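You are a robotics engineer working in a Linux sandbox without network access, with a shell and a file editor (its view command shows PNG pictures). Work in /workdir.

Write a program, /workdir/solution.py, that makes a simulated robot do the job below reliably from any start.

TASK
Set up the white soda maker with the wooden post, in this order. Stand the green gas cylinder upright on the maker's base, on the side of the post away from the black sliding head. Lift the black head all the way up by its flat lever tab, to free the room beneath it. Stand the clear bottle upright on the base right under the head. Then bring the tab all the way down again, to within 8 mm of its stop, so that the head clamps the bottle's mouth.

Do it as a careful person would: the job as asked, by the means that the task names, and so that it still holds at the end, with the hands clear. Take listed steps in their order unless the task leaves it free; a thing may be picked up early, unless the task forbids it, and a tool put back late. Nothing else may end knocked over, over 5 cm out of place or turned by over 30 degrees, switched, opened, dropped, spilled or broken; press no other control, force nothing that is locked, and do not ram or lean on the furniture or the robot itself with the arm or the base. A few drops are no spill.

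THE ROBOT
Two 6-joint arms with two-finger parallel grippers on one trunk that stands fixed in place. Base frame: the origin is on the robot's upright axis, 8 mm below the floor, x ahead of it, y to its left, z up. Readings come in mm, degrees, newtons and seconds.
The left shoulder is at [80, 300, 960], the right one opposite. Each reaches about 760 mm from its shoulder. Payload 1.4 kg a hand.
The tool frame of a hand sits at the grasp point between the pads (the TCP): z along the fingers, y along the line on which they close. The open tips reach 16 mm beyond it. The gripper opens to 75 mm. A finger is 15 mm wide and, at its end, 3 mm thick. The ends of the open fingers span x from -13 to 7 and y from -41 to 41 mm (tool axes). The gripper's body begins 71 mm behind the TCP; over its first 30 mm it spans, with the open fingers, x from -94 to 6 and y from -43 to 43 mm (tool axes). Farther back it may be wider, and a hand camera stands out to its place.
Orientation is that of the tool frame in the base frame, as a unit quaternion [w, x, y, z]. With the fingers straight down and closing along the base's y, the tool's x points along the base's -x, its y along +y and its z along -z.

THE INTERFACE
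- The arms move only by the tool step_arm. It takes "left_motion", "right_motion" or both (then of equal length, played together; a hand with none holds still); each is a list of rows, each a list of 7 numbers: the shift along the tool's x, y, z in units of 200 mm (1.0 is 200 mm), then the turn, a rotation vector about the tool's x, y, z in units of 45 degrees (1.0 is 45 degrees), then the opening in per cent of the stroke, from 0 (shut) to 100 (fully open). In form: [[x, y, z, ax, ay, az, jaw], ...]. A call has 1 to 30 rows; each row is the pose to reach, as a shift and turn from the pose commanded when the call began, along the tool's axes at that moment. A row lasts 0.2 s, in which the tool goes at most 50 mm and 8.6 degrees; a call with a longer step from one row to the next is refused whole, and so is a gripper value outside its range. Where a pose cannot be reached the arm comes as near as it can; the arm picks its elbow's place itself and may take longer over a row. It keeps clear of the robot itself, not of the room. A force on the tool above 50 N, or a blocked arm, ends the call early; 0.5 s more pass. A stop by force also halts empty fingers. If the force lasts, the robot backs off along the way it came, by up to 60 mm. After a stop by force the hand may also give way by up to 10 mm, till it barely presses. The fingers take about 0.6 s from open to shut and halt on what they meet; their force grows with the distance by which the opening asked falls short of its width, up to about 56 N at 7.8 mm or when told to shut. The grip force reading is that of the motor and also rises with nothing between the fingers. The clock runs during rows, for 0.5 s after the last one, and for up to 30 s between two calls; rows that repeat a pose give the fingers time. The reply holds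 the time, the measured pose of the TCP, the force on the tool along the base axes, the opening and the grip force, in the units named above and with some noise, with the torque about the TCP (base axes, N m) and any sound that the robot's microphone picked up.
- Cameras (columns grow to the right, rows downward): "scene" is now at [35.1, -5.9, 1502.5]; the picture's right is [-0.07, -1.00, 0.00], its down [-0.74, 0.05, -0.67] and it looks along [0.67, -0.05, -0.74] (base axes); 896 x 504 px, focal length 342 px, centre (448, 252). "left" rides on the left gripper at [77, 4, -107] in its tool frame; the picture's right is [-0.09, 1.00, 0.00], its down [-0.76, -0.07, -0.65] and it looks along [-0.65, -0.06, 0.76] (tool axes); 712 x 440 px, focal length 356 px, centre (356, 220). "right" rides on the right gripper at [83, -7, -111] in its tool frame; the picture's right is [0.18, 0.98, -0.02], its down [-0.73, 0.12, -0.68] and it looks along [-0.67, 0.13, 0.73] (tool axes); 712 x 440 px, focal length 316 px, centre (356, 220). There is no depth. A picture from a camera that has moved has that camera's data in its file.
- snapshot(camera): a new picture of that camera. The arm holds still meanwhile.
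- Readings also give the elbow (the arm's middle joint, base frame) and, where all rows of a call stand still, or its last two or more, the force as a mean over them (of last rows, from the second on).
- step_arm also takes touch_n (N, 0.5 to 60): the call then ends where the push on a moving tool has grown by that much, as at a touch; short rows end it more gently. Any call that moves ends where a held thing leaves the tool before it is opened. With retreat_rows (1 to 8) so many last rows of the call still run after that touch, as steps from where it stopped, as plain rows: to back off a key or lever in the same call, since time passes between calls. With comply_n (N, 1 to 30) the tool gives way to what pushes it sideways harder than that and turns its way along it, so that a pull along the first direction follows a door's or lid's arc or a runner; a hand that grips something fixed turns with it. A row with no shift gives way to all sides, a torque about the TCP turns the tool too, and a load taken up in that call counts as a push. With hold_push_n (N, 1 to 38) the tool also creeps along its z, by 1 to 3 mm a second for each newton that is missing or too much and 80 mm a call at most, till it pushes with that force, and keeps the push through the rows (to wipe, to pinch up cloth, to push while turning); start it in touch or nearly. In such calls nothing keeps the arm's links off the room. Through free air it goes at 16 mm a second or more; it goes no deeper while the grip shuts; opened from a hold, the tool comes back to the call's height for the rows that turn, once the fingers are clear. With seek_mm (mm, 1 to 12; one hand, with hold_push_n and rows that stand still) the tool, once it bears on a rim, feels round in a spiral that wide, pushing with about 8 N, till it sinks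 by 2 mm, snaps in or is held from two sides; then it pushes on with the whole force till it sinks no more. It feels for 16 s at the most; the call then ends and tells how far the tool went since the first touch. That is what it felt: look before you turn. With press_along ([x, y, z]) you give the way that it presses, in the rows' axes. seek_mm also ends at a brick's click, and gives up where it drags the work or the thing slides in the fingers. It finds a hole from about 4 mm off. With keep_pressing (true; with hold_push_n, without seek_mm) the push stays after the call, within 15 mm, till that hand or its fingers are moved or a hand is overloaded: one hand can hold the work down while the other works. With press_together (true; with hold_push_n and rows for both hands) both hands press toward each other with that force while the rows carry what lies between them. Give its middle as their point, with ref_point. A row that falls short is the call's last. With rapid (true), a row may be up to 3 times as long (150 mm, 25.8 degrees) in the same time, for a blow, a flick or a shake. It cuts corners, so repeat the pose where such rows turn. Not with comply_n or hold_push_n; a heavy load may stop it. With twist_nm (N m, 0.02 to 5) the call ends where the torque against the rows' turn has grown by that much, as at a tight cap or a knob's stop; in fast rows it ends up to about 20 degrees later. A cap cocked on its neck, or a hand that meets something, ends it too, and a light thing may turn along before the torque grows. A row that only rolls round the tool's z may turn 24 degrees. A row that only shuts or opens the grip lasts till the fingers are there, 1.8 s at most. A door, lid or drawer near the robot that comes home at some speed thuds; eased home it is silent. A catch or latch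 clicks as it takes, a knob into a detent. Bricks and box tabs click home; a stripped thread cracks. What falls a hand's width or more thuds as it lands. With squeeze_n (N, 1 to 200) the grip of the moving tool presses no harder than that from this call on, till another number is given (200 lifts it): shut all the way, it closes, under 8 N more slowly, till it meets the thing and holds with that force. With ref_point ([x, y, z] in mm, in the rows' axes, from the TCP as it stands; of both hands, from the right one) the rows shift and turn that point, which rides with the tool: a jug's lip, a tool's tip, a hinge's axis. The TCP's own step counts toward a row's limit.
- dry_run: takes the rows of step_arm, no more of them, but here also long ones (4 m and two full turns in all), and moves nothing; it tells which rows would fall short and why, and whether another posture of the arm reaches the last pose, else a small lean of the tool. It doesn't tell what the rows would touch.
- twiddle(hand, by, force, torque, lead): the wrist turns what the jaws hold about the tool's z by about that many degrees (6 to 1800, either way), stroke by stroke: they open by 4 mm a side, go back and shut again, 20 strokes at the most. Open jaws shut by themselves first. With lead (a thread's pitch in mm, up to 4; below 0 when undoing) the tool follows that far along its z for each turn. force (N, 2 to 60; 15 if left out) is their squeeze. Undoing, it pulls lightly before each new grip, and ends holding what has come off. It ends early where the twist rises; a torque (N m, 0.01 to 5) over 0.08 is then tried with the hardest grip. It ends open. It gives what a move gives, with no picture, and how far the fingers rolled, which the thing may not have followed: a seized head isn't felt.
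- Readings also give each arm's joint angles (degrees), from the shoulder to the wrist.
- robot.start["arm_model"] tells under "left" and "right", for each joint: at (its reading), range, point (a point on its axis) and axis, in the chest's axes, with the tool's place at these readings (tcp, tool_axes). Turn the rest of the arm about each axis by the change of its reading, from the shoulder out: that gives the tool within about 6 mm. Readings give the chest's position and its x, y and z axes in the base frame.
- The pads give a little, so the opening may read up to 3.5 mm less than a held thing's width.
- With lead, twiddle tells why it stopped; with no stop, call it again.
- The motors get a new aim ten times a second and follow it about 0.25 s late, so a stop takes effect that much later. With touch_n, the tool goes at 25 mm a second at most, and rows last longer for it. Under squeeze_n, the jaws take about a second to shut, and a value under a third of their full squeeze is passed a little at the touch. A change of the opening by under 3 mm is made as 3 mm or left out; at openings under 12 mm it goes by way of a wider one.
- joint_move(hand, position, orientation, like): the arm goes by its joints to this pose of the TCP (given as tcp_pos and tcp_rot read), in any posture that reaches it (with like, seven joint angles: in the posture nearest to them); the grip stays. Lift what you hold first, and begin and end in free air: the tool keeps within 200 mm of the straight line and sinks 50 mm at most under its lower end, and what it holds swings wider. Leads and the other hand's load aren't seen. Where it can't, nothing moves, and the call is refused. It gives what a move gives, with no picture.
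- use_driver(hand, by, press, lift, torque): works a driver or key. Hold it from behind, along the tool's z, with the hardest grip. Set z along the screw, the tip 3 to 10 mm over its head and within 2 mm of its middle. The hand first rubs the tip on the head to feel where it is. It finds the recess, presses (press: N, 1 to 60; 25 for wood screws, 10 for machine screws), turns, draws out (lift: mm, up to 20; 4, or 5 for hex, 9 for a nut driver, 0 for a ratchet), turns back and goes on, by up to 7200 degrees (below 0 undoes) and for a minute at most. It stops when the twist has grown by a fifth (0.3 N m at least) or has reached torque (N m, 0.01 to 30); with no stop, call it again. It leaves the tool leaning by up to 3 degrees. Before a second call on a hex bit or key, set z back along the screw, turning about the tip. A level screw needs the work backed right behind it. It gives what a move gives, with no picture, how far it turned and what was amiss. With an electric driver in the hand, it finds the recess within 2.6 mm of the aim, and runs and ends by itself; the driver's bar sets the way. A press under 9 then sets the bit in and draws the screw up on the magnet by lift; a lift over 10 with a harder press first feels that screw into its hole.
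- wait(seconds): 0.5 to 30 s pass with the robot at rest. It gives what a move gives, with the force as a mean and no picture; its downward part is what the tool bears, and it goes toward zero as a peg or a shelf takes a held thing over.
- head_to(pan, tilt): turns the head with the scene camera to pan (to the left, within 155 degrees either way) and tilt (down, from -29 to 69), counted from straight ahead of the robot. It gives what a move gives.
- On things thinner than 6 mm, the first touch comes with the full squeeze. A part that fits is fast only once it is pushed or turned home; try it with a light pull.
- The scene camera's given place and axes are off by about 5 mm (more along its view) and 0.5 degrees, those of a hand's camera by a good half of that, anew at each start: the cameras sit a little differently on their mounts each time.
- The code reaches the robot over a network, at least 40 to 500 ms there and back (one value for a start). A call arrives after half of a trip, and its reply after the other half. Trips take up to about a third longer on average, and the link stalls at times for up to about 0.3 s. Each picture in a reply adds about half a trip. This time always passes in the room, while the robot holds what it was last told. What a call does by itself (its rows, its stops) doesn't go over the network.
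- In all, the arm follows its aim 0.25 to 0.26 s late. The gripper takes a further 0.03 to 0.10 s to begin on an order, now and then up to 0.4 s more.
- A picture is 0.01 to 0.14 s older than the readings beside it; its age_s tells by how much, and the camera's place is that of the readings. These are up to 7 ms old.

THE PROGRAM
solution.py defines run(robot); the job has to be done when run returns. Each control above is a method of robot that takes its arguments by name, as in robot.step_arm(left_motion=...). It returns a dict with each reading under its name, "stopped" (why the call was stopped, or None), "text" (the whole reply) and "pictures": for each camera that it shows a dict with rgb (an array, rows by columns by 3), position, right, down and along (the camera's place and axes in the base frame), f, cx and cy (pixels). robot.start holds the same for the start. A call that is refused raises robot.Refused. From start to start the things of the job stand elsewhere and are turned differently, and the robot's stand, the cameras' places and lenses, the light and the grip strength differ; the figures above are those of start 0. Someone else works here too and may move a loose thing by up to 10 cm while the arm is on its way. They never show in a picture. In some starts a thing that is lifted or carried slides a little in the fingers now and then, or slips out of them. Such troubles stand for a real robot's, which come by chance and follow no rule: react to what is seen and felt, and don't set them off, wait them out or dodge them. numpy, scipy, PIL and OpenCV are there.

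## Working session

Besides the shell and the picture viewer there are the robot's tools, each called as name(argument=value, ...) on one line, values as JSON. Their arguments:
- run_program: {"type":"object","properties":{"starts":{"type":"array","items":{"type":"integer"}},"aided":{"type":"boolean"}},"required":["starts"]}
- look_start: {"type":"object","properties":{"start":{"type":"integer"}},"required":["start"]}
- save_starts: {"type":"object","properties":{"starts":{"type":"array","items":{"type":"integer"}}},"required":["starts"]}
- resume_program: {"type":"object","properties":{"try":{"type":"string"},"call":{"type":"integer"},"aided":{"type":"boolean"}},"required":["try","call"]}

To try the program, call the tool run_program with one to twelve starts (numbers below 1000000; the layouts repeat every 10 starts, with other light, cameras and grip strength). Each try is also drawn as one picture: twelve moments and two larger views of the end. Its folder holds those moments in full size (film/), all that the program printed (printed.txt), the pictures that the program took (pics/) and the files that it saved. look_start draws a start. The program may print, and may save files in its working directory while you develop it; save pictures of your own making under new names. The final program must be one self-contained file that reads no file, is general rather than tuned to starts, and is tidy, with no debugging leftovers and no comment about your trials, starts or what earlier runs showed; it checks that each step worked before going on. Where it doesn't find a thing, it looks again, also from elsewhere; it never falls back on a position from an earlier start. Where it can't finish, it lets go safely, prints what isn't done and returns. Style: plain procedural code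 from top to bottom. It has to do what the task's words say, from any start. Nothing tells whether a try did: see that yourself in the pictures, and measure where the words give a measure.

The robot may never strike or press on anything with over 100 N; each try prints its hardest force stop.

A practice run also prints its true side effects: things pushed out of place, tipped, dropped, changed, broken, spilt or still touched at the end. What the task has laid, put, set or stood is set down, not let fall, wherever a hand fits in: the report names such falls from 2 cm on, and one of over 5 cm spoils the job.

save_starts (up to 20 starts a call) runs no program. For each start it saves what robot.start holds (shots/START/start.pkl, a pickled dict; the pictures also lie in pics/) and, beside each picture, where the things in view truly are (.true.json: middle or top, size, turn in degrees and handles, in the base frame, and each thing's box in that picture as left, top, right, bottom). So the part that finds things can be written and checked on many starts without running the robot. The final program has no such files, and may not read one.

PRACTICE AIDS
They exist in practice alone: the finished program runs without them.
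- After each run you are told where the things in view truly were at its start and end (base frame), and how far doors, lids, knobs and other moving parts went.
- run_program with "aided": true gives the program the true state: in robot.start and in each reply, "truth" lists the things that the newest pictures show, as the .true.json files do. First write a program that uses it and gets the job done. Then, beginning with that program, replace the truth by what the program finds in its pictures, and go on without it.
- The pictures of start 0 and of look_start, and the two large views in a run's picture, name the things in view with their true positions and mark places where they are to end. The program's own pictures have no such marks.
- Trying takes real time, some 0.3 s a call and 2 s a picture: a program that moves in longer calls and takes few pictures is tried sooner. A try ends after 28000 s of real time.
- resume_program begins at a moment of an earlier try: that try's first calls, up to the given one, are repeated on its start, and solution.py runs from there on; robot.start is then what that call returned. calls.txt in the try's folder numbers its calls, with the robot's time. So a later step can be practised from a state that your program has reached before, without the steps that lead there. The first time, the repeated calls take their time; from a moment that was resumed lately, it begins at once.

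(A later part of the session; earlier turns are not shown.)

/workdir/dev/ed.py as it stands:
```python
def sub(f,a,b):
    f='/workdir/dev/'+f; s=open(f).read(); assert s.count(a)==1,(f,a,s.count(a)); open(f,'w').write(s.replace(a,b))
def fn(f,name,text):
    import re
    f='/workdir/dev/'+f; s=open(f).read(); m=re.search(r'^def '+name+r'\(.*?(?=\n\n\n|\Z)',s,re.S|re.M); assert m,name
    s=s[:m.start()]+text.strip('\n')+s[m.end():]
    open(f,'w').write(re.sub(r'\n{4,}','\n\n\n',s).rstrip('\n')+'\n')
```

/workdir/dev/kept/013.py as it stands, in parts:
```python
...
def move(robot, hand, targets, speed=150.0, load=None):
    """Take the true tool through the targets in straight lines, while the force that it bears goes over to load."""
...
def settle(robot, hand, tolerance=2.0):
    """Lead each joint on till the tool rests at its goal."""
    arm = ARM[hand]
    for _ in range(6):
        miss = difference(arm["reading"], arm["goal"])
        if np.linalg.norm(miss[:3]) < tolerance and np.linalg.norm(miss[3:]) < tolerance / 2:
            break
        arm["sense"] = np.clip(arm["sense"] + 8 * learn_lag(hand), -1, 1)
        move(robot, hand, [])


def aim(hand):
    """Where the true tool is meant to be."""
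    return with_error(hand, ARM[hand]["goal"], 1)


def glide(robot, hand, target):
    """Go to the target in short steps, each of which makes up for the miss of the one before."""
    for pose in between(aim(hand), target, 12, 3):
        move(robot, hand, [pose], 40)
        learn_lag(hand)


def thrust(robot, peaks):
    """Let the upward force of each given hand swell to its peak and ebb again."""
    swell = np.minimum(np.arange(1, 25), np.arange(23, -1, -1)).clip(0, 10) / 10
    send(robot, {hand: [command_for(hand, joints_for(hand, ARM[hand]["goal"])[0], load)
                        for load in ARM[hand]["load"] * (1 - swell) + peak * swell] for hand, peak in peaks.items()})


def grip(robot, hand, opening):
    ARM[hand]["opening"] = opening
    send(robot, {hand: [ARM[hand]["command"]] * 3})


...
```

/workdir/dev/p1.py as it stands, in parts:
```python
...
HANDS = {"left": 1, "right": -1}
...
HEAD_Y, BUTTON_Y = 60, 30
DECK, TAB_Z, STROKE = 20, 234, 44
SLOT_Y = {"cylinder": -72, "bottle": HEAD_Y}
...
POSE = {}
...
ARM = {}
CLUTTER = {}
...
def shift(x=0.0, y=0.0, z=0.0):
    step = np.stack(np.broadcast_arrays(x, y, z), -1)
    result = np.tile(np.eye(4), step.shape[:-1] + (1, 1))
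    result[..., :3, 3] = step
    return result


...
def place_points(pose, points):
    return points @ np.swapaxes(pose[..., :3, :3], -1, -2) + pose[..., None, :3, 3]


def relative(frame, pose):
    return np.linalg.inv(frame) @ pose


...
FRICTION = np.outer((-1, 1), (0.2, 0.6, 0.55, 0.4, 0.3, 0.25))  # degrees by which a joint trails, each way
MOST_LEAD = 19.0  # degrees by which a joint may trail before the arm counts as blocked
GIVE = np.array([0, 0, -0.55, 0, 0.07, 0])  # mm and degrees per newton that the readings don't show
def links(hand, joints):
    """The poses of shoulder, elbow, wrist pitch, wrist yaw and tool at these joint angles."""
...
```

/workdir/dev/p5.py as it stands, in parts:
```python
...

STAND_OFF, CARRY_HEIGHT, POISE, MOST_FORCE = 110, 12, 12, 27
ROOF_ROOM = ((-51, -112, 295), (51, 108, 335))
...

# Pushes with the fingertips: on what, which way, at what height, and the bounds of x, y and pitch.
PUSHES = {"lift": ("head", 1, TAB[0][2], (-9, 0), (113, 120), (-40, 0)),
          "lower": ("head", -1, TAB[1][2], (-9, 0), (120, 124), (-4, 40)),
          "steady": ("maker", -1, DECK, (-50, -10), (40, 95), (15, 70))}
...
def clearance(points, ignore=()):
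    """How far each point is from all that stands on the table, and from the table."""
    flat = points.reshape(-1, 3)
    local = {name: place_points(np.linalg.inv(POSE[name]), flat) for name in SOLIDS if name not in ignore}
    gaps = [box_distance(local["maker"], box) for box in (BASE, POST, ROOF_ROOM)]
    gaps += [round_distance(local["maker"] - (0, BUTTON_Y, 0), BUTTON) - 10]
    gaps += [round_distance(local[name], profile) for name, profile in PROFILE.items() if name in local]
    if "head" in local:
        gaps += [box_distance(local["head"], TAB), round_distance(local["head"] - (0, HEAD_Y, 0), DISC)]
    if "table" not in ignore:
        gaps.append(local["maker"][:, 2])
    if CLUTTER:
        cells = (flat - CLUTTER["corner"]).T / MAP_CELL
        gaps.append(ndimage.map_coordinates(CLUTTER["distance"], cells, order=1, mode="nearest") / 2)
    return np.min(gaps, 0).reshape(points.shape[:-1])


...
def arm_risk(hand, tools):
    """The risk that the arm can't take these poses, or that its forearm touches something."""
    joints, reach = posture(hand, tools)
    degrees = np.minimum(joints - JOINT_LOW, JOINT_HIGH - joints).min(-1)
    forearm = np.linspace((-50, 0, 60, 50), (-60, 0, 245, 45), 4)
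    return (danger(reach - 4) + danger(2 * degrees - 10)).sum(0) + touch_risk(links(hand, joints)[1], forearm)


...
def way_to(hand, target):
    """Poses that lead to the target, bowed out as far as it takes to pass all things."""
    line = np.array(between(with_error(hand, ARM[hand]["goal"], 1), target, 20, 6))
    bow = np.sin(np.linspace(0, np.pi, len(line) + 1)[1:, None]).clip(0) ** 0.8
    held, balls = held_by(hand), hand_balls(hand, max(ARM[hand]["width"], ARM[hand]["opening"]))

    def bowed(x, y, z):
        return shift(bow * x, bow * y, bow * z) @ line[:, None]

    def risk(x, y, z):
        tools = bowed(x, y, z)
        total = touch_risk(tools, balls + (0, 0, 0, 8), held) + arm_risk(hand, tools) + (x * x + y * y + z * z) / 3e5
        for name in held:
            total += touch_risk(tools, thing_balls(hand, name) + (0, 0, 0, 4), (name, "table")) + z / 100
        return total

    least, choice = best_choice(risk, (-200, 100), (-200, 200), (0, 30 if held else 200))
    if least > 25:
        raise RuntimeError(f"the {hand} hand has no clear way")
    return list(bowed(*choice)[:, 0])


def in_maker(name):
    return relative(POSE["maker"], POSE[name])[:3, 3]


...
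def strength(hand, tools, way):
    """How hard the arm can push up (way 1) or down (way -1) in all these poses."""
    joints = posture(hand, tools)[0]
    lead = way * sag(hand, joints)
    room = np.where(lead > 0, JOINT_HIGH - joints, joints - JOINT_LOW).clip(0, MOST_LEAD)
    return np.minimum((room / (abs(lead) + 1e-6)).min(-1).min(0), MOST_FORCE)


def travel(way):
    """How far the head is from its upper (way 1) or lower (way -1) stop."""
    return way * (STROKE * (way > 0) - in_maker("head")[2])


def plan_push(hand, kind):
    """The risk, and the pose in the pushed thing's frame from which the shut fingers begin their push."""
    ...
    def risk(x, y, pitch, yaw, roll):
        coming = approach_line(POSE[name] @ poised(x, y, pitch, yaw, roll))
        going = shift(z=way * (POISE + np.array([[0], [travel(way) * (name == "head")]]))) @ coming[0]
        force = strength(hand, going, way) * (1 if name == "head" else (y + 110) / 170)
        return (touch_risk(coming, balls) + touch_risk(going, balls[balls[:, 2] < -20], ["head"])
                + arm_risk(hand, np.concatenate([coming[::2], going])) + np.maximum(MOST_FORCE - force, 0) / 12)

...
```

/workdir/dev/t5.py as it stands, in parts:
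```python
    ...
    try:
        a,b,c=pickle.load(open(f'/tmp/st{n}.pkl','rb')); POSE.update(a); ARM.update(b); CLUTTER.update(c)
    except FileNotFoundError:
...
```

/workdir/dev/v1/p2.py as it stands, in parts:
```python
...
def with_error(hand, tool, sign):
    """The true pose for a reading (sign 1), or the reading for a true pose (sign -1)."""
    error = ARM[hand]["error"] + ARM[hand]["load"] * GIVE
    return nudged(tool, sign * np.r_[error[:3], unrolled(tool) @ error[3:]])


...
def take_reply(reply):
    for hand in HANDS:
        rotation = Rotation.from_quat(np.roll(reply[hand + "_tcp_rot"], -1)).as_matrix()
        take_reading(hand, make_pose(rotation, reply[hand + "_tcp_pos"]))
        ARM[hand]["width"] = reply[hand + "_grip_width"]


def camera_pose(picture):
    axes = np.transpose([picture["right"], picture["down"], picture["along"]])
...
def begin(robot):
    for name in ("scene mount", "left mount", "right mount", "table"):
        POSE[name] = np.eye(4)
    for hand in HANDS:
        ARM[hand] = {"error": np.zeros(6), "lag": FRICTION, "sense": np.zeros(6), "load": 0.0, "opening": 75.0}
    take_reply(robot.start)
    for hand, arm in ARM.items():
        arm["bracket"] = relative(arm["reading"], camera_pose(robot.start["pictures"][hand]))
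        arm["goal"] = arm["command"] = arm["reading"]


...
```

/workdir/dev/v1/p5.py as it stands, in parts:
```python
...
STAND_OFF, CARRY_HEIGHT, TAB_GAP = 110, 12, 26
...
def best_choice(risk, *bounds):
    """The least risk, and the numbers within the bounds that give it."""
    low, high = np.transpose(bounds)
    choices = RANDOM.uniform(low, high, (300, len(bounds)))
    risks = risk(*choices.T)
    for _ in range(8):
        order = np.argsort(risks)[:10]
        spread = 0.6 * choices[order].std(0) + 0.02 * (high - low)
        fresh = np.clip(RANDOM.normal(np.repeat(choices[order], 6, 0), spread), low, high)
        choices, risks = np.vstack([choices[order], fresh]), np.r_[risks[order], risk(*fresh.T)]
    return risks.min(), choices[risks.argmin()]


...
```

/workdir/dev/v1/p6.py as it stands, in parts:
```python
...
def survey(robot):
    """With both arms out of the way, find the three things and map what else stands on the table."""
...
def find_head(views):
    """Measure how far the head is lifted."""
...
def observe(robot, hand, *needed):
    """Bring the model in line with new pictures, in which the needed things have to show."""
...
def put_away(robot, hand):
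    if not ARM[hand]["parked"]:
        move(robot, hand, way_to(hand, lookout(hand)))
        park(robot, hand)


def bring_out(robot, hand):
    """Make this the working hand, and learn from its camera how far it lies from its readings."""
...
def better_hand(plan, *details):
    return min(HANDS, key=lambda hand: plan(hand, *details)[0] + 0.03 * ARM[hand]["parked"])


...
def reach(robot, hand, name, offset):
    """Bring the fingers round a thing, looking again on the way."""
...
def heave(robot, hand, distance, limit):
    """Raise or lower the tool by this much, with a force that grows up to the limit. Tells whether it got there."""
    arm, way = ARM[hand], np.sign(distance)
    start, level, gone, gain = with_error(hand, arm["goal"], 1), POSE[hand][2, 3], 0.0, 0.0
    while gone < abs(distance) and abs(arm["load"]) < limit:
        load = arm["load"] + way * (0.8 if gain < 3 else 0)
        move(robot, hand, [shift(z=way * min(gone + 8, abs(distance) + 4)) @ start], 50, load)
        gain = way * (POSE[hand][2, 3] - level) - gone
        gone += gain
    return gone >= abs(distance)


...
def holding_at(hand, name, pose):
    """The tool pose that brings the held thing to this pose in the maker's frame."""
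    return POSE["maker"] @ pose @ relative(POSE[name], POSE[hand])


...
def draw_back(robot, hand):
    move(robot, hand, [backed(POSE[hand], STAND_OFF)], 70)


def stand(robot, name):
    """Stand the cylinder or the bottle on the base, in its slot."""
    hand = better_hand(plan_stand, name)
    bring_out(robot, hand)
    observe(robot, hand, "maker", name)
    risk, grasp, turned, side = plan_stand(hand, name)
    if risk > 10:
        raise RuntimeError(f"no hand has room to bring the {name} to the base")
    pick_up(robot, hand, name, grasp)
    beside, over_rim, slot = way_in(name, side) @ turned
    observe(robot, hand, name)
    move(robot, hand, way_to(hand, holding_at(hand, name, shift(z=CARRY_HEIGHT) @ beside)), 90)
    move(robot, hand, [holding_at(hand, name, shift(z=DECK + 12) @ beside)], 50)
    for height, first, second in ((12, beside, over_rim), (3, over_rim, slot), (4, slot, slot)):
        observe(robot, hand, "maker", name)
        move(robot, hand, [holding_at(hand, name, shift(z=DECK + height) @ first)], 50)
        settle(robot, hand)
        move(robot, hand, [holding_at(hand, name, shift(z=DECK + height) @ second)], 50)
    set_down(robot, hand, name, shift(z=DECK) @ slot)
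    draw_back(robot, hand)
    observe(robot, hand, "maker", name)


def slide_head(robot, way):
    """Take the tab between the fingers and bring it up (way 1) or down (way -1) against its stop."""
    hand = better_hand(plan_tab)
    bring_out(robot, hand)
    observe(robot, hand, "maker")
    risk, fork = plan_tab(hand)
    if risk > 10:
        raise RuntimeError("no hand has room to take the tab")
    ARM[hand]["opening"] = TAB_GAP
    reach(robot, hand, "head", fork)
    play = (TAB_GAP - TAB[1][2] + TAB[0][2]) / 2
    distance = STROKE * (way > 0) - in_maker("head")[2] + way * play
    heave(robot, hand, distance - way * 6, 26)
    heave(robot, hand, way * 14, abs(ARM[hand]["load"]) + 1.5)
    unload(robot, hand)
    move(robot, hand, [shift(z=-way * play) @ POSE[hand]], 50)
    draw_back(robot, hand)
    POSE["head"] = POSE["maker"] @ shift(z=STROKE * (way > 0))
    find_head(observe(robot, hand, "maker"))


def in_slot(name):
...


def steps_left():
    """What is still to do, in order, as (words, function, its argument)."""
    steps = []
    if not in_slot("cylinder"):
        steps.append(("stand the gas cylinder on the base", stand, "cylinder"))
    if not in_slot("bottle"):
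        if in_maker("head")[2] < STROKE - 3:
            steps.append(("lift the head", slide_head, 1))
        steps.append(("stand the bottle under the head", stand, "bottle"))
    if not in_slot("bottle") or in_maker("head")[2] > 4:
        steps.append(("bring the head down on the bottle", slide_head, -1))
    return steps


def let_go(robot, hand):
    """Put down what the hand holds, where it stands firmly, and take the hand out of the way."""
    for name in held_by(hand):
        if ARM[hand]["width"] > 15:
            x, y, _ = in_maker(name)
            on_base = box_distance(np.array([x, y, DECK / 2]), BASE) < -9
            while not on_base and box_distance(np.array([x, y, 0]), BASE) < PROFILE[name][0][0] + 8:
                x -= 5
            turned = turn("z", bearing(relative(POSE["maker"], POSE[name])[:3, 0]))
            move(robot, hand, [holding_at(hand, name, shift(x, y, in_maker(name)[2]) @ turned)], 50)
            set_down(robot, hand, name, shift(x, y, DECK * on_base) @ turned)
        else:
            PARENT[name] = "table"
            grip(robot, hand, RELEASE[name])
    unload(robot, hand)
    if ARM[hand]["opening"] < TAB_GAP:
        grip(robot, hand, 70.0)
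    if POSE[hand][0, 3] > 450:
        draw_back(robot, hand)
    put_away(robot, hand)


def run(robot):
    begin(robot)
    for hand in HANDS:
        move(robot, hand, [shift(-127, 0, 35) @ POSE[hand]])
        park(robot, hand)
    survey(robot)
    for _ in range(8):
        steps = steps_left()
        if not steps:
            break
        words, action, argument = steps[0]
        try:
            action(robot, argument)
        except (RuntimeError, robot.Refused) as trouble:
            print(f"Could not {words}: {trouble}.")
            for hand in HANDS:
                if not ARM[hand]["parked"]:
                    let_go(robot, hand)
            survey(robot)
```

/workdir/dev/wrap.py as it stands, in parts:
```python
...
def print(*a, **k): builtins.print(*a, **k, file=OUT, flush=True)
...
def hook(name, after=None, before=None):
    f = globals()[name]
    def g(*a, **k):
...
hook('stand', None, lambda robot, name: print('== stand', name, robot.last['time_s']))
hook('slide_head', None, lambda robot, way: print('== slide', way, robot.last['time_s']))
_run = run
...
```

```bash
cd /workdir; tail -n +7 runs/013_start10/dbg.txt | sed 's/|c .*//' | cut -c1-250
```

```text
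    plan_push 0.73 [ -5. 120.   0. -22.  90.]
    way_to 0.12 [-27. -13.   9.]
40 obs l e[4.5 -1.7 -2.8 0.5 1.4 -0.4] miss[0 -1 -1] L0.0 w0 |m 80/60[3 -3 0 -1] |h 78/68 0.8 T0.0 
43 obs l e[3.8 -3.1 -4.7 0. 1.2 -0.6] miss[-1 0 1] L0.0 w0 |m 80/61[3 -3 0 -1] |h 86/81 0.8 T0.0 
47 obs l e[6.1 -1.8 -7.7 0.2 1. -0.2] miss[0 0 0] L0.0 w0 |m 76/68[2 -3 0 -1] |h 84/70 -1.1 T0.0 
sag [array([  0. ,  -4.4,  -3.3, -12. ,  -0.1,   2.5]), array([  0. ,  -4.7,  -3.1, -10.5,  -1.5,   1.9])]
10 [array([ 0.7, -0.1, -0.1, -0.1,  0.6,  0.1]), array([ 0.8,  0.6,  0.2, -0. , -0.3,  0. ])] 43.8 [699.0, 54.0, 1122.0] ['chest axes: [[1.0, 0.0, 0.0002], [0.0, 1.0, -0.0001], [-0.0002, 0.0001, 1.0]]', 'head pan, tilt: [-4.9, 37.9]']
14 [array([ 1. ,  0.2,  0.6, -0.4,  0.6, -0.2]), array([ 1.2,  0.4,  0.4, -0.1, -0.3, -0.1])] 43.7 [699.0, 54.0, 1122.0] ['chest axes: [[1.0, 0.0, 0.0001], [0.0, 1.0, 0.0], [-0.0001, 0.0, 1.0]]', 'head pan, tilt: [-4.9, 37.9]']
18 [array([ 1.4,  0.4,  0.8, -0.5,  0.5, -0.2]), array([ 1.5,  0.7,  0.3, -0.3, -0.6, -0.2])] 43.2 [699.0, 55.0, 1123.0] ['chest axes: [[1.0, 0.0, 0.0001], [0.0, 1.0, 0.0], [-0.0001, 0.0, 1.0]]', 'head pan, tilt: [-4.9, 37.9]']
21 [array([ 1. , -0.1, 13. , -1.3, -1.5,  0. ]), array([ 1.9, -0.7,  0.5, -0.4, -0.6, -0.3])] 31.3 [699.0, 54.0, 1135.0] ['head pan, tilt: [-4.9, 37.9]']
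24 [array([ 1. , -1. , 35.2, -2.7, -5.6, -0. ]), array([ 1.2,  0. ,  0.1, -0.3, -0.8, -0.4])] 8.5 [699.0, 54.0, 1158.0] ['head pan, tilt: [-4.9, 37.9]']
27 [array([-2.3, -3.4, 44.3, -2.7, -5.7, -0.8]), array([ 1.1, -1.3,  0.4, -0.4, -0.7, -0.5])] 0.0 [698.0, 54.0, 1166.0] ['head pan, tilt: [-4.9, 37.9]']
```

```bash
cd /workdir/dev; export OMP_NUM_THREADS=1 OPENBLAS_NUM_THREADS=1; python3 - <<'P'
from ed import *
sub('p1.py','MOST_LEAD = 19.0  # degrees by which a joint may trail before the arm counts as blocked','MOST_LEAD = 32.0  # degrees by which a joint is led ahead at the peak of a push')
sub('p5.py','110, 12, 12, 27','110, 12, 12, 30')
sub('p5.py','np.maximum(MOST_FORCE - force, 0) / 12)','(np.maximum(MOST_FORCE - force, 0) / 12) ** 2)')
sub('p5.py','''    if CLUTTER:
''','''    for hand in HANDS:
        if ARM[hand]["posted"]:
            for pose, balls in ((POSE[hand], HAND_BULK), (links(hand, ARM[hand]["joints"])[1], FOREARM_BULK)):
                gaps += [np.linalg.norm(flat - centre, axis=1) - radius
                         for centre, radius in zip(place_points(pose, balls[:, :3]), balls[:, 3])]
    if CLUTTER:
''')
sub('p5.py','''    forearm = np.linspace((-50, 0, 60, 50), (-60, 0, 245, 45), 4)
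''','')
sub('p5.py','links(hand, joints)[1], forearm)','links(hand, joints)[1], FOREARM_BULK)')
sub('p5.py','''
# Pushes with''','''
# Balls (x, y, z, radius) that enclose a hand and a forearm.
HAND_BULK = np.array([(0, 0, 3, 16), (-18, 0, -25, 28), (-44, 0, -72, 64), (-44, 0, -125, 42), (-70, 0, -170, 78),
                      (35, 0, -110, 30), (90, 0, -115, 32)])
FOREARM_BULK = np.linspace((-50, 0, 60, 50), (-60, 0, 245, 45), 4)

# Pushes with''')
sub('p2.py','''        ARM[hand] = {"error": np.zeros(6), "lag": FRICTION, "sense": np.zeros(6), "load": 0.0, "opening": 75.0}''','''        ARM[hand] = {"error": np.zeros(6), "lag": FRICTION, "sense": np.zeros(6), "load": 0.0, "opening": 75.0,
                     "parked": False, "posted": False}''')
fn('p6.py','slide_head','''
def poise(robot, hand, kind):
    """Bring the shut fingers to where a push begins."""
    bring_out(robot, hand)
    observe(robot, hand, "maker")
    risk, offset = plan_push(hand, kind)
    if risk > 10:
        raise RuntimeError(f"the {hand} hand has no room at the {PUSHES[kind][0]}")
    ARM[hand]["opening"] = 0.0
    reach(robot, hand, PUSHES[kind][0], offset)


def slide_head(robot, hand, way, helper=None):
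    """Push the tab up (way 1) or down (way -1), harder and harder, till the head rests against its stop."""
    start, level, distance = aim(hand), POSE[hand][2, 3], travel(way)
    limit = strength(hand, POSE[hand][None], way)
    if helper:
        leverage = (in_maker(helper)[1] + TIPPING_EDGE) / (in_maker(hand)[1] + TIPPING_EDGE)
        most = strength(helper, POSE[helper][None], -1)
        limit = min(limit, most * leverage + 8)
    force, gone, stalls = 6.0, 0.0, 0
    while stalls < 2:
        move(robot, hand, [shift(z=way * (POISE + gone + 12)) @ start], 40, way * 2.5)
        peaks = {hand: way * force}
        if helper:
            peaks[helper] = -np.clip((force - 4) / leverage, 8, most)
        thrust(robot, peaks)
        gain = way * (POSE[hand][2, 3] - level) - POISE - gone
        gone += gain
        if gone > distance + 15:
            raise RuntimeError("the fingers have missed the tab")
        stalls += gain < 1.5 and (gone > distance - 7 or force >= limit)
        force = min(force + 3 * (gain < 8 and not stalls), limit)
    move(robot, hand, [shift(z=way * gone) @ start], 40, 0.0)


def check_head(robot, hand, way):
    """Take the hand off the tab and see whether the head is at its stop."""
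    draw_back(robot, hand)
    POSE["head"] = POSE["maker"] @ shift(z=STROKE * (way > 0))
    find_head(observe(robot, hand, "maker"))
    if travel(way) > HEAD_SLACK:
        raise RuntimeError(f"the head is {travel(way):.0f} mm short of its stop")


def lift_head(robot):
    """One hand lifts the tab while the other keeps the maker's base on the table."""
    hand, helper = min(itertools.permutations(HANDS),
                       key=lambda pair: plan_push(pair[0], "lift")[0] + plan_push(pair[1], "steady")[0])
    poise(robot, hand, "lift")
    offset = relative(POSE["head"], aim(hand))
    ARM[hand]["posted"] = True
    poise(robot, helper, "steady")
    above = aim(helper)
    move(robot, helper, [shift(z=-POISE) @ above], 40)
    move(robot, helper, [], load=-8.0)
    observe(robot, hand, "maker", "head")
    move(robot, hand, [POSE["head"] @ offset], 40)
    settle(robot, hand)
    slide_head(robot, hand, 1, helper)
    move(robot, helper, [], load=0.0)
    move(robot, helper, [shift(z=5) @ above], 40)
    draw_back(robot, helper)
    put_away(robot, helper)
    ARM[hand]["posted"] = False
    check_head(robot, hand, 1)


def lower_head(robot):
    hand = better_hand(plan_push, "lower")
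    poise(robot, hand, "lower")
    slide_head(robot, hand, -1)
    check_head(robot, hand, -1)
''')
sub('p1.py','DECK, TAB_Z, STROKE = 20, 234, 44','DECK, STROKE, HEAD_SLACK, TIPPING_EDGE = 20, 44, 4, 110')
fn('p6.py','steps_left','''
def steps_left():
    """What is still to do, in order, as (words, function, its further arguments)."""
    steps = []
    if not in_slot("cylinder"):
        steps.append(("stand the gas cylinder on the base", stand, "cylinder"))
    if not in_slot("bottle"):
        if travel(1) > HEAD_SLACK:
            steps.append(("lift the head", lift_head))
        steps.append(("stand the bottle under the head", stand, "bottle"))
    if not in_slot("bottle") or travel(-1) > HEAD_SLACK:
        steps.append(("bring the head down on the bottle", lower_head))
    return steps
''')
sub('p6.py','words, action, argument = steps[0]','words, action, *arguments = steps[0]')
sub('p6.py','action(robot, argument)','action(robot, *arguments)')
sub('p6.py','''    for height, first, second in ((12, beside, over_rim), (3, over_rim, slot), (4, slot, slot)):
        observe(robot, hand, "maker", name)
        move(robot, hand, [holding_at(hand, name, shift(z=DECK + height) @ first)], 50)
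        settle(robot, hand)
        move(robot, hand, [holding_at(hand, name, shift(z=DECK + height) @ second)], 50)
''','''    observe(robot, hand, "maker", name)
    move(robot, hand, [holding_at(hand, name, shift(z=DECK + 12) @ beside)], 50)
    settle(robot, hand)
    for height, pose in ((9, over_rim), (2, slot)):
        glide(robot, hand, holding_at(hand, name, shift(z=DECK + height) @ pose))
        observe(robot, hand, "maker", name)
        glide(robot, hand, holding_at(hand, name, shift(z=DECK + 2) @ pose))
''')
sub('p6.py','''    if ARM[hand]["opening"] < TAB_GAP:
        grip(robot, hand, 70.0)
''','''    if ARM[hand]["width"] > ARM[hand]["opening"] + 8:
        grip(robot, hand, 70.0)
''')
sub('p6.py','''            for hand in HANDS:
                if not ARM[hand]["parked"]:
                    let_go(robot, hand)
            survey(robot)
''','''            for hand in sorted(HANDS, key=lambda hand: ARM[hand]["posted"]):
                ARM[hand]["posted"] = False
                if not ARM[hand]["parked"]:
                    let_go(robot, hand)
            survey(robot)
    for hand in HANDS:
        put_away(robot, hand)
''')
sub('p6.py','for _ in range(8):','for _ in range(6):')
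s=open('p6.py').read().replace('with_error(hand, arm["goal"], 1)','aim(hand)').replace('with_error(hand, ARM[hand]["goal"], 1)','aim(hand)'); open('p6.py','w').write(s)
sub('p5.py','with_error(hand, ARM[hand]["goal"], 1)','aim(hand)')
sub('wrap.py',"hook('slide_head', None, lambda robot, way: print('== slide', way, robot.last['time_s']))","""hook('poise', None, lambda robot, *a: print('== poise', a, robot.last['time_s']))
hook('thrust', lambda r, robot, p: print(robot.n, 'thrust', *['%s %.0f %s' % (h[0], f, (relative(POSE['maker'], POSE[h]) @ shift(z=16))[:3, 3]) for h, f in p.items()]))""")
sub('t5.py',"POSE.update(a); ARM.update(b)","POSE.update(a); [ARM[h].update(b[h]) for h in b]")
P
cd ..; (python3 dev/t5.py 0 > /tmp/o0 & python3 dev/t5.py 1 > /tmp/o1; wait); cat /tmp/o0 /tmp/o1 | grep -v free; bash dev/mk.sh
```

```text
 10 up  0.12 [-9, 119, -6, -8, 89] F30 | 0.11 [-50, 69, 35, 15, -89] F29 | 
    dwn 0.11 [-8, 123, 6, -55, -94] F29 | 1.91 [-9, 124, -4, 8, -104] F25 | 
 12 up  0.10 [-9, 114, -8, -14, 89] F30 | 0.09 [-50, 61, 43, 6, -90] F30 | 
    dwn 0.08 [-9, 124, 12, -62, -90] F30 | 0.33 [-8, 124, -4, -1, -91] F30 | 
 14 up  0.28 [-9, 118, -13, 9, -94] F26 | 0.08 [-50, 66, 46, 4, -90] F30 | 
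   swap 0.14 [-5, 113, -14, 6, -90] F28 | 0.16 [-48, 86, 27, -3, -80] F27 | 
    dwn 0.49 [-9, 123, -4, -27, -91] F24 | 0.19 [-9, 124, -3, -8, -90] F30 | 
 16 up  0.36 [-8, 119, -1, -73, 97] F27 | 0.11 [-50, 58, 46, 29, -84] F30 | 
   swap 0.69 [-9, 113, -14, 18, -42] F24 | 0.96 [-43, 47, 18, 12, -76] F30 | 
    dwn 0.30 [-8, 124, -4, -68, 88] F26 | 0.17 [-9, 124, -2, -10, -90] F30 | 
 18 up  0.13 [-2, 119, -6, -66, 93] F30 | 0.26 [-50, 42, 39, 41, -84] F30 | 
    dwn 0.09 [-8, 124, 6, -49, -93] F30 | 197.31 [-9, 120, -4, 20, 110] F23 | 
 11 up  0.21 [0, 120, -4, -94, 102] F30 | 0.11 [-50, 79, 29, 5, 85] F27 | 
    dwn 0.10 [-8, 124, 6, -60, -91] F30 | 2.14 [-9, 124, -4, 8, -104] F24 | 
 13 up  0.10 [-9, 118, -12, 4, 89] F30 | 0.17 [-49, 87, 26, 12, 82] F26 | 
    dwn 0.10 [-9, 124, 4, -41, -90] F30 | 322.38 [-9, 120, -4, 19, 110] F23 | 
 15 up  0.12 [-8, 115, -17, -5, 87] F30 | 0.09 [-50, 59, 43, 12, -89] F30 | 
   swap 0.10 [-7, 115, -11, 6, -89] F30 | 0.11 [-50, 90, 36, -19, 90] F30 | 
    dwn 0.24 [-9, 122, -4, -39, -92] F27 | 0.53 [-9, 124, -4, -2, -3] F28 | 
 17 up  0.16 [-3, 120, -9, -85, 109] F29 | 0.27 [-50, 67, 41, 0, 3] F30 | 
   swap 1.09 [-7, 119, 0, 27, -59] F23 | 4.56 [-47, 95, 26, -79, -48] F30 | 
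    dwn 0.13 [-9, 123, 3, -57, -93] F29 | 0.18 [-6, 124, -3, -10, -90] F30 | 
 19 up  0.12 [-9, 120, -8, 9, 91] F29 | 0.41 [-50, 64, 23, 22, 84] F25 | 
    dwn 0.12 [-9, 123, 0, -36, -90] F30 | 966.37 [-7, 122, -4, 21, 110] F23 | 
```

run_program(starts=[1,2,3,4,5,6,7,8,9,10], aided=true)

```text
start 1: the program ran to its end; ended at 478 s after 296 calls; force stops 0; side effects: none; picture: runs/014_start1/film.png
truly, at the start (base frame, mm): gas cylinder middle [621.0, -129.0, 1022.0], turned -151.0 degrees; soda maker gas cylinder bay top [762.0, -82.0, 910.0], turned -159.0 degrees; soda maker sealing head middle [710.0, 57.0, 1124.0], slid to 44.0 (shut 0.0, open 44.0); soda bottle middle [551.0, 133.0, 990.0], turned -40.0 degrees; soda maker bottle stand top [716.0, 39.0, 910.0], turned -159.0 degrees
truly, at the end (base frame, mm): gas cylinder middle [767.0, -85.0, 1042.0], turned -140.0 degrees; soda maker gas cylinder bay top [762.0, -82.0, 910.0], turned -159.0 degrees; soda maker sealing head middle [710.0, 57.0, 1124.0], slid to 44.0 (shut 0.0, open 44.0); soda bottle middle [551.0, 133.0, 990.0], turned -40.0 degrees; soda maker bottle stand top [716.0, 39.0, 910.0], turned -159.0 degrees
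truly, parts that move: soda maker sealing head slides from 0 (shut) to 44 (open) mm: 44 at the start, 44 to 44 on the way, 44 at the end; soda maker gas button slides from 0 (shut) to 6 (open) mm: -0 at the start, -0 to -0 on the way, -0 at the end

start 2: the program ran to its end; ended at 373 s after 307 calls; force stops 0; side effects: none; picture: runs/014_start2/film.png
truly, at the start (base frame, mm): gas cylinder middle [577.0, -262.0, 1013.0], turned -79.0 degrees; soda maker gas cylinder bay top [651.0, -39.0, 900.0], turned -163.0 degrees; soda maker sealing head middle [608.0, 104.0, 1114.0], slid to 44.0 (shut 0.0, open 44.0); soda bottle middle [516.0, 332.0, 980.0], turned 132.0 degrees; soda maker bottle stand top [614.0, 86.0, 900.0], turned -163.0 degrees; can of lager middle [792.0, -237.0, 955.0], turned 157.0 degrees; soda maker middle [631.0, 28.0, 1048.0], turned -163.0 degrees
truly, at the end (base frame, mm): gas cylinder middle [655.0, -42.0, 1033.0], turned -44.0 degrees; soda maker gas cylinder bay top [651.0, -39.0, 900.0], turned -163.0 degrees; soda maker sealing head middle [608.0, 104.0, 1114.0], slid to 44.0 (shut 0.0, open 44.0); soda bottle middle [516.0, 332.0, 980.0], turned 132.0 degrees; soda maker bottle stand top [614.0, 86.0, 900.0], turned -163.0 degrees
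truly, parts that move: soda maker sealing head slides from 0 (shut) to 44 (open) mm: 44 at the start, 44 to 44 on the way, 44 at the end; soda maker gas button slides from 0 (shut) to 6 (open) mm: -0 at the start, -0 to -0 on the way, -0 at the end

start 3: the program ran to its end; ended at 357 s after 256 calls; force stops 0; side effects: none; picture: runs/014_start3/film.png
truly, at the start (base frame, mm): gas cylinder middle [704.0, -235.0, 1016.0], turned 87.0 degrees; soda maker gas cylinder bay top [707.0, -6.0, 904.0], turned -176.0 degrees; soda maker sealing head middle [695.0, 143.0, 1118.0], slid to 44.0 (shut 0.0, open 44.0); soda bottle middle [515.0, 351.0, 984.0], turned 152.0 degrees; soda maker bottle stand top [697.0, 124.0, 904.0], turned -176.0 degrees; mayonnaise jar middle [562.0, -164.0, 947.0], turned 169.0 degrees; lid middle [562.0, -164.0, 1005.0], turned 169.0 degrees
truly, at the end (base frame, mm): gas cylinder middle [710.0, -7.0, 1036.0], turned 72.0 degrees; soda maker gas cylinder bay top [710.0, -4.0, 904.0], turned -175.0 degrees; soda maker sealing head middle [698.0, 144.0, 1118.0], slid to 44.0 (shut 0.0, open 44.0); soda bottle middle [515.0, 351.0, 984.0], turned 152.0 degrees; soda maker bottle stand top [699.0, 125.0, 904.0], turned -175.0 degrees
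truly, parts that move: soda maker sealing head slides from 0 (shut) to 44 (open) mm: 44 at the start, 44 to 44 on the way, 44 at the end; soda maker gas button slides from 0 (shut) to 6 (open) mm: -0 at the start, -0 to -0 on the way, -0 at the end

start 4: the program ran to its end; ended at 264 s after 191 calls; force stops 0; side effects: none; picture: runs/014_start4/film.png
truly, at the start (base frame, mm): gas cylinder middle [638.0, -397.0, 1004.0], turned 74.0 degrees; soda maker gas cylinder bay top [687.0, -277.0, 892.0], turned 176.0 degrees; soda maker sealing head middle [697.0, -128.0, 1106.0], slid to 44.0 (shut 0.0, open 44.0); soda bottle middle [595.0, 38.0, 972.0], turned 24.0 degrees; soda maker bottle stand top [695.0, -147.0, 892.0], turned 176.0 degrees
truly, at the end (base frame, mm): gas cylinder middle [690.0, -277.0, 1025.0], turned 104.0 degrees; soda maker gas cylinder bay top [687.0, -277.0, 892.0], turned 176.0 degrees; soda maker sealing head middle [697.0, -128.0, 1106.0], slid to 44.0 (shut 0.0, open 44.0); soda bottle middle [595.0, 38.0, 972.0], turned 24.0 degrees; soda maker bottle stand top [695.0, -147.0, 892.0], turned 176.0 degrees
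truly, parts that move: soda maker sealing head slides from 0 (shut) to 44 (open) mm: 44 at the start, 44 to 44 on the way, 44 at the end; soda maker gas button slides from 0 (shut) to 6 (open) mm: -0 at the start, -0 to -0 on the way, -0 at the end

start 5: the program ran to its end; ended at 341 s after 250 calls; force stops 0; side effects: none; picture: runs/014_start5/film.png
truly, at the start (base frame, mm): gas cylinder middle [680.0, -354.0, 1020.0], turned -15.0 degrees; soda maker gas cylinder bay top [674.0, -222.0, 908.0], turned 175.0 degrees; soda maker sealing head middle [688.0, -74.0, 1122.0], slid to 44.0 (shut 0.0, open 44.0); soda bottle middle [647.0, 132.0, 988.0], turned 92.0 degrees; soda maker bottle stand top [686.0, -93.0, 908.0], turned 175.0 degrees; soda maker middle [681.0, -152.0, 1055.0], turned 175.0 degrees
truly, at the end (base frame, mm): gas cylinder middle [677.0, -224.0, 1040.0], turned 14.0 degrees; soda maker gas cylinder bay top [674.0, -222.0, 908.0], turned 175.0 degrees; soda maker sealing head middle [688.0, -74.0, 1122.0], slid to 44.0 (shut 0.0, open 44.0); soda bottle middle [647.0, 132.0, 988.0], turned 92.0 degrees; soda maker bottle stand top [686.0, -93.0, 908.0], turned 175.0 degrees
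truly, parts that move: soda maker sealing head slides from 0 (shut) to 44 (open) mm: 44 at the start, 44 to 44 on the way, 44 at the end; soda maker gas button slides from 0 (shut) to 6 (open) mm: -0 at the start, -0 to -0 on the way, -0 at the end

start 6: the program ran to its end; ended at 480 s after 321 calls; force stops 0; side effects: soda maker was pushed out of place; picture: runs/014_start6/film.png
truly, at the start (base frame, mm): gas cylinder middle [638.0, -476.0, 1009.0], turned -72.0 degrees; soda maker gas cylinder bay top [663.0, -271.0, 896.0], turned 176.0 degrees; soda maker sealing head middle [673.0, -122.0, 1110.0], slid to 44.0 (shut 0.0, open 44.0); soda bottle middle [520.0, -21.0, 976.0], turned -134.0 degrees; soda maker bottle stand top [672.0, -141.0, 896.0], turned 176.0 degrees; soda maker middle [667.0, -201.0, 1044.0], turned 176.0 degrees; soda maker gas button middle [670.0, -171.0, 1216.0], slid to -0.0 (shut 0.0, open 6.0)
truly, at the end (base frame, mm): gas cylinder middle [733.0, -278.0, 1029.0], turned -28.0 degrees; soda maker gas cylinder bay top [730.0, -274.0, 896.0], turned -172.0 degrees; soda maker sealing head middle [710.0, -127.0, 1110.0], slid to 44.0 (shut 0.0, open 44.0); soda bottle middle [520.0, -21.0, 976.0], turned -134.0 degrees; soda maker bottle stand top [712.0, -146.0, 896.0], turned -172.0 degrees
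truly, parts that move: soda maker sealing head slides from 0 (shut) to 44 (open) mm: 44 at the start, 44 to 44 on the way, 44 at the end; soda maker gas button slides from 0 (shut) to 6 (open) mm: -0 at the start, -0 to -0 on the way, -0 at the end

start 7: the program ran to its end; ended at 397 s after 326 calls; force stops 0; side effects: none; picture: runs/014_start7/film.png
truly, at the start (base frame, mm): gas cylinder middle [676.0, -291.0, 1018.0], turned -83.0 degrees; soda maker gas cylinder bay top [708.0, -195.0, 906.0], turned -170.0 degrees; soda maker sealing head middle [681.0, -48.0, 1120.0], slid to 44.0 (shut 0.0, open 44.0); soda bottle middle [516.0, 8.0, 986.0], turned 13.0 degrees; soda maker bottle stand top [685.0, -67.0, 906.0], turned -170.0 degrees; can of chickpeas middle [523.0, -228.0, 941.0], turned -106.0 degrees; tin of sauerkraut middle [812.0, 172.0, 945.0], turned -136.0 degrees
truly, at the end (base frame, mm): gas cylinder middle [715.0, -170.0, 1038.0], turned -52.0 degrees; soda maker gas cylinder bay top [710.0, -165.0, 906.0], turned -168.0 degrees; soda maker sealing head middle [678.0, -19.0, 1120.0], slid to 44.0 (shut 0.0, open 44.0); soda bottle middle [516.0, 8.0, 986.0], turned 13.0 degrees; soda maker bottle stand top [682.0, -38.0, 906.0], turned -168.0 degrees; can of chickpeas middle [523.0, -228.0, 941.0], turned -106.0 degrees
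truly, parts that move: soda maker sealing head slides from 0 (shut) to 44 (open) mm: 44 at the start, 44 to 44 on the way, 44 at the end; soda maker gas button slides from 0 (shut) to 6 (open) mm: -0 at the start, -0 to -0 on the way, -0 at the end

start 8: the program ran to its end; ended at 354 s after 246 calls; force stops 0; side effects: none; picture: runs/014_start8/film.png
truly, at the start (base frame, mm): gas cylinder middle [613.0, -166.0, 1018.0], turned -65.0 degrees; soda maker gas cylinder bay top [674.0, 24.0, 906.0], turned -174.0 degrees; soda maker sealing head middle [660.0, 172.0, 1120.0], slid to 44.0 (shut 0.0, open 44.0); soda bottle middle [500.0, 212.0, 986.0], turned 176.0 degrees; soda maker bottle stand top [662.0, 153.0, 906.0], turned -174.0 degrees; tin of beetroot middle [770.0, -254.0, 941.0], turned 155.0 degrees; muscade spice jar middle [719.0, 323.0, 932.0], turned -137.0 degrees
truly, at the end (base frame, mm): gas cylinder middle [679.0, 22.0, 1038.0], turned -43.0 degrees; soda maker gas cylinder bay top [674.0, 24.0, 906.0], turned -174.0 degrees; soda maker sealing head middle [660.0, 172.0, 1120.0], slid to 44.0 (shut 0.0, open 44.0); soda bottle middle [500.0, 212.0, 986.0], turned 176.0 degrees; soda maker bottle stand top [662.0, 153.0, 906.0], turned -174.0 degrees
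truly, parts that move: soda maker sealing head slides from 0 (shut) to 44 (open) mm: 44 at the start, 44 to 44 on the way, 44 at the end; soda maker gas button slides from 0 (shut) to 6 (open) mm: -0 at the start, -0 to -0 on the way, -0 at the end

start 9: the program ran to its end; ended at 345 s after 248 calls; force stops 0; side effects: none; picture: runs/014_start9/film.png
truly, at the start (base frame, mm): gas cylinder middle [585.0, -247.0, 1013.0], turned -11.0 degrees; soda maker gas cylinder bay top [720.0, 12.0, 901.0], turned -179.0 degrees; soda maker sealing head middle [717.0, 161.0, 1115.0], slid to 44.0 (shut 0.0, open 44.0); soda bottle middle [645.0, 314.0, 981.0], turned 94.0 degrees; soda maker bottle stand top [717.0, 142.0, 901.0], turned -179.0 degrees; tin of tomatoes middle [742.0, -255.0, 936.0], turned 34.0 degrees; soda maker middle [719.0, 82.0, 1048.0], turned -179.0 degrees
truly, at the end (base frame, mm): gas cylinder middle [725.0, 7.0, 1033.0], turned 9.0 degrees; soda maker gas cylinder bay top [720.0, 12.0, 901.0], turned -179.0 degrees; soda maker sealing head middle [717.0, 161.0, 1115.0], slid to 44.0 (shut 0.0, open 44.0); soda bottle middle [645.0, 314.0, 981.0], turned 94.0 degrees; soda maker bottle stand top [717.0, 142.0, 901.0], turned -179.0 degrees
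truly, parts that move: soda maker sealing head slides from 0 (shut) to 44 (open) mm: 44 at the start, 44 to 44 on the way, 44 at the end; soda maker gas button slides from 0 (shut) to 6 (open) mm: -0 at the start, -0 to -0 on the way, -0 at the end

start 10: the program ran to its end; ended at 390 s after 261 calls; force stops 0; side effects: none; picture: runs/014_start10/film.png
truly, at the start (base frame, mm): gas cylinder middle [581.0, -206.0, 1021.0], turned 48.0 degrees; soda maker gas cylinder bay top [740.0, -89.0, 908.0], turned -163.0 degrees; soda maker sealing head middle [698.0, 54.0, 1122.0], slid to 44.0 (shut 0.0, open 44.0); soda bottle middle [593.0, 137.0, 988.0], turned 102.0 degrees; soda maker bottle stand top [703.0, 36.0, 908.0], turned -163.0 degrees
truly, at the end (base frame, mm): gas cylinder middle [743.0, -88.0, 1041.0], turned 54.0 degrees; soda maker gas cylinder bay top [740.0, -89.0, 908.0], turned -163.0 degrees; soda maker sealing head middle [698.0, 54.0, 1122.0], slid to 44.0 (shut 0.0, open 44.0); soda bottle middle [593.0, 137.0, 988.0], turned 102.0 degrees; soda maker bottle stand top [703.0, 36.0, 908.0], turned -163.0 degrees
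truly, parts that move: soda maker sealing head slides from 0 (shut) to 44 (open) mm: 44 at the start, 44 to 44 on the way, 44 at the end; soda maker gas button slides from 0 (shut) to 6 (open) mm: -0 at the start, -0 to -0 on the way, -0 at the end
```

```bash
cd /workdir; for s in 1 2 3 4 5 6 7 8 9 10; do echo "--- $s"; grep Could runs/014_start$s/dbg.txt | uniq -c | cut -c1-120; done; sed -n '/== poise/,/Could/p' runs/014_start2/dbg.txt | sed '/Could/q' | sed 's/|c .*//' | cut -c1-170
```

```text
--- 1
      4 Could not lift the head: the left hand has no clear way.
--- 2
      3 Could not lift the head: the right hand has no clear way.
--- 3
      5 Could not lift the head: the left hand has no clear way.
--- 4
      1 Could not lift the head: the right hand has no clear way.
      4 Could not stand the gas cylinder on the base: the cylinder is not where it was.
--- 5
      5 Could not lift the head: the left hand has no clear way.
--- 6
      1 Could not lift the head: the left hand has no clear way.
      1 Could not stand the gas cylinder on the base: the maker is not where it was.
      2 Could not lift the head: the left hand has no clear way.
--- 7
      1 Could not lift the head: the left hand has no clear way.
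      1 Could not lift the head: the head is not where it was.
--- 8
      5 Could not lift the head: the left hand has no clear way.
--- 9
      5 Could not lift the head: the left hand has no clear way.
--- 10
      5 Could not lift the head: the left hand has no clear way.
== poise ('right', 'lift') 88.9
82 obs r e[3.1 -8.4 -11.7 -1.4 1.3 6.6] miss[-1 -2 -4] L0.0 w70 |m 83/52[2 0 -2 0] |h 93/29 0.6 T0.0 
    plan_push 0.10 [ -9. 117. -13. -25.  89.]
    way_to 0.13 [-43. -10.  86.]
85 obs r e[4.7 -0. -6.9 -3.1 1.8 3.4] miss[-3 -1 3] L0.0 w0 |m 84/56[1 0 -2 0] |h 93/23 0.6 T0.0 
89 obs r e[4.3 1.7 -6.1 -3.7 2.8 4.2] miss[0 1 0] L0.0 w0 |m 81/55[2 0 -2 0] |h 93/37 0.6 T0.0 
92 obs r e[8.1 2. -9. -3.4 2.7 4.6] miss[1 -1 1] L0.0 w0 |m 80/56[1 0 -2 1] |h 87/59 1.5 T0.0 
== poise ('left', 'steady') 108.6
    way_to 921.01 [-200.  200.  200.]
Could not lift the head: the right hand has no clear way.
```

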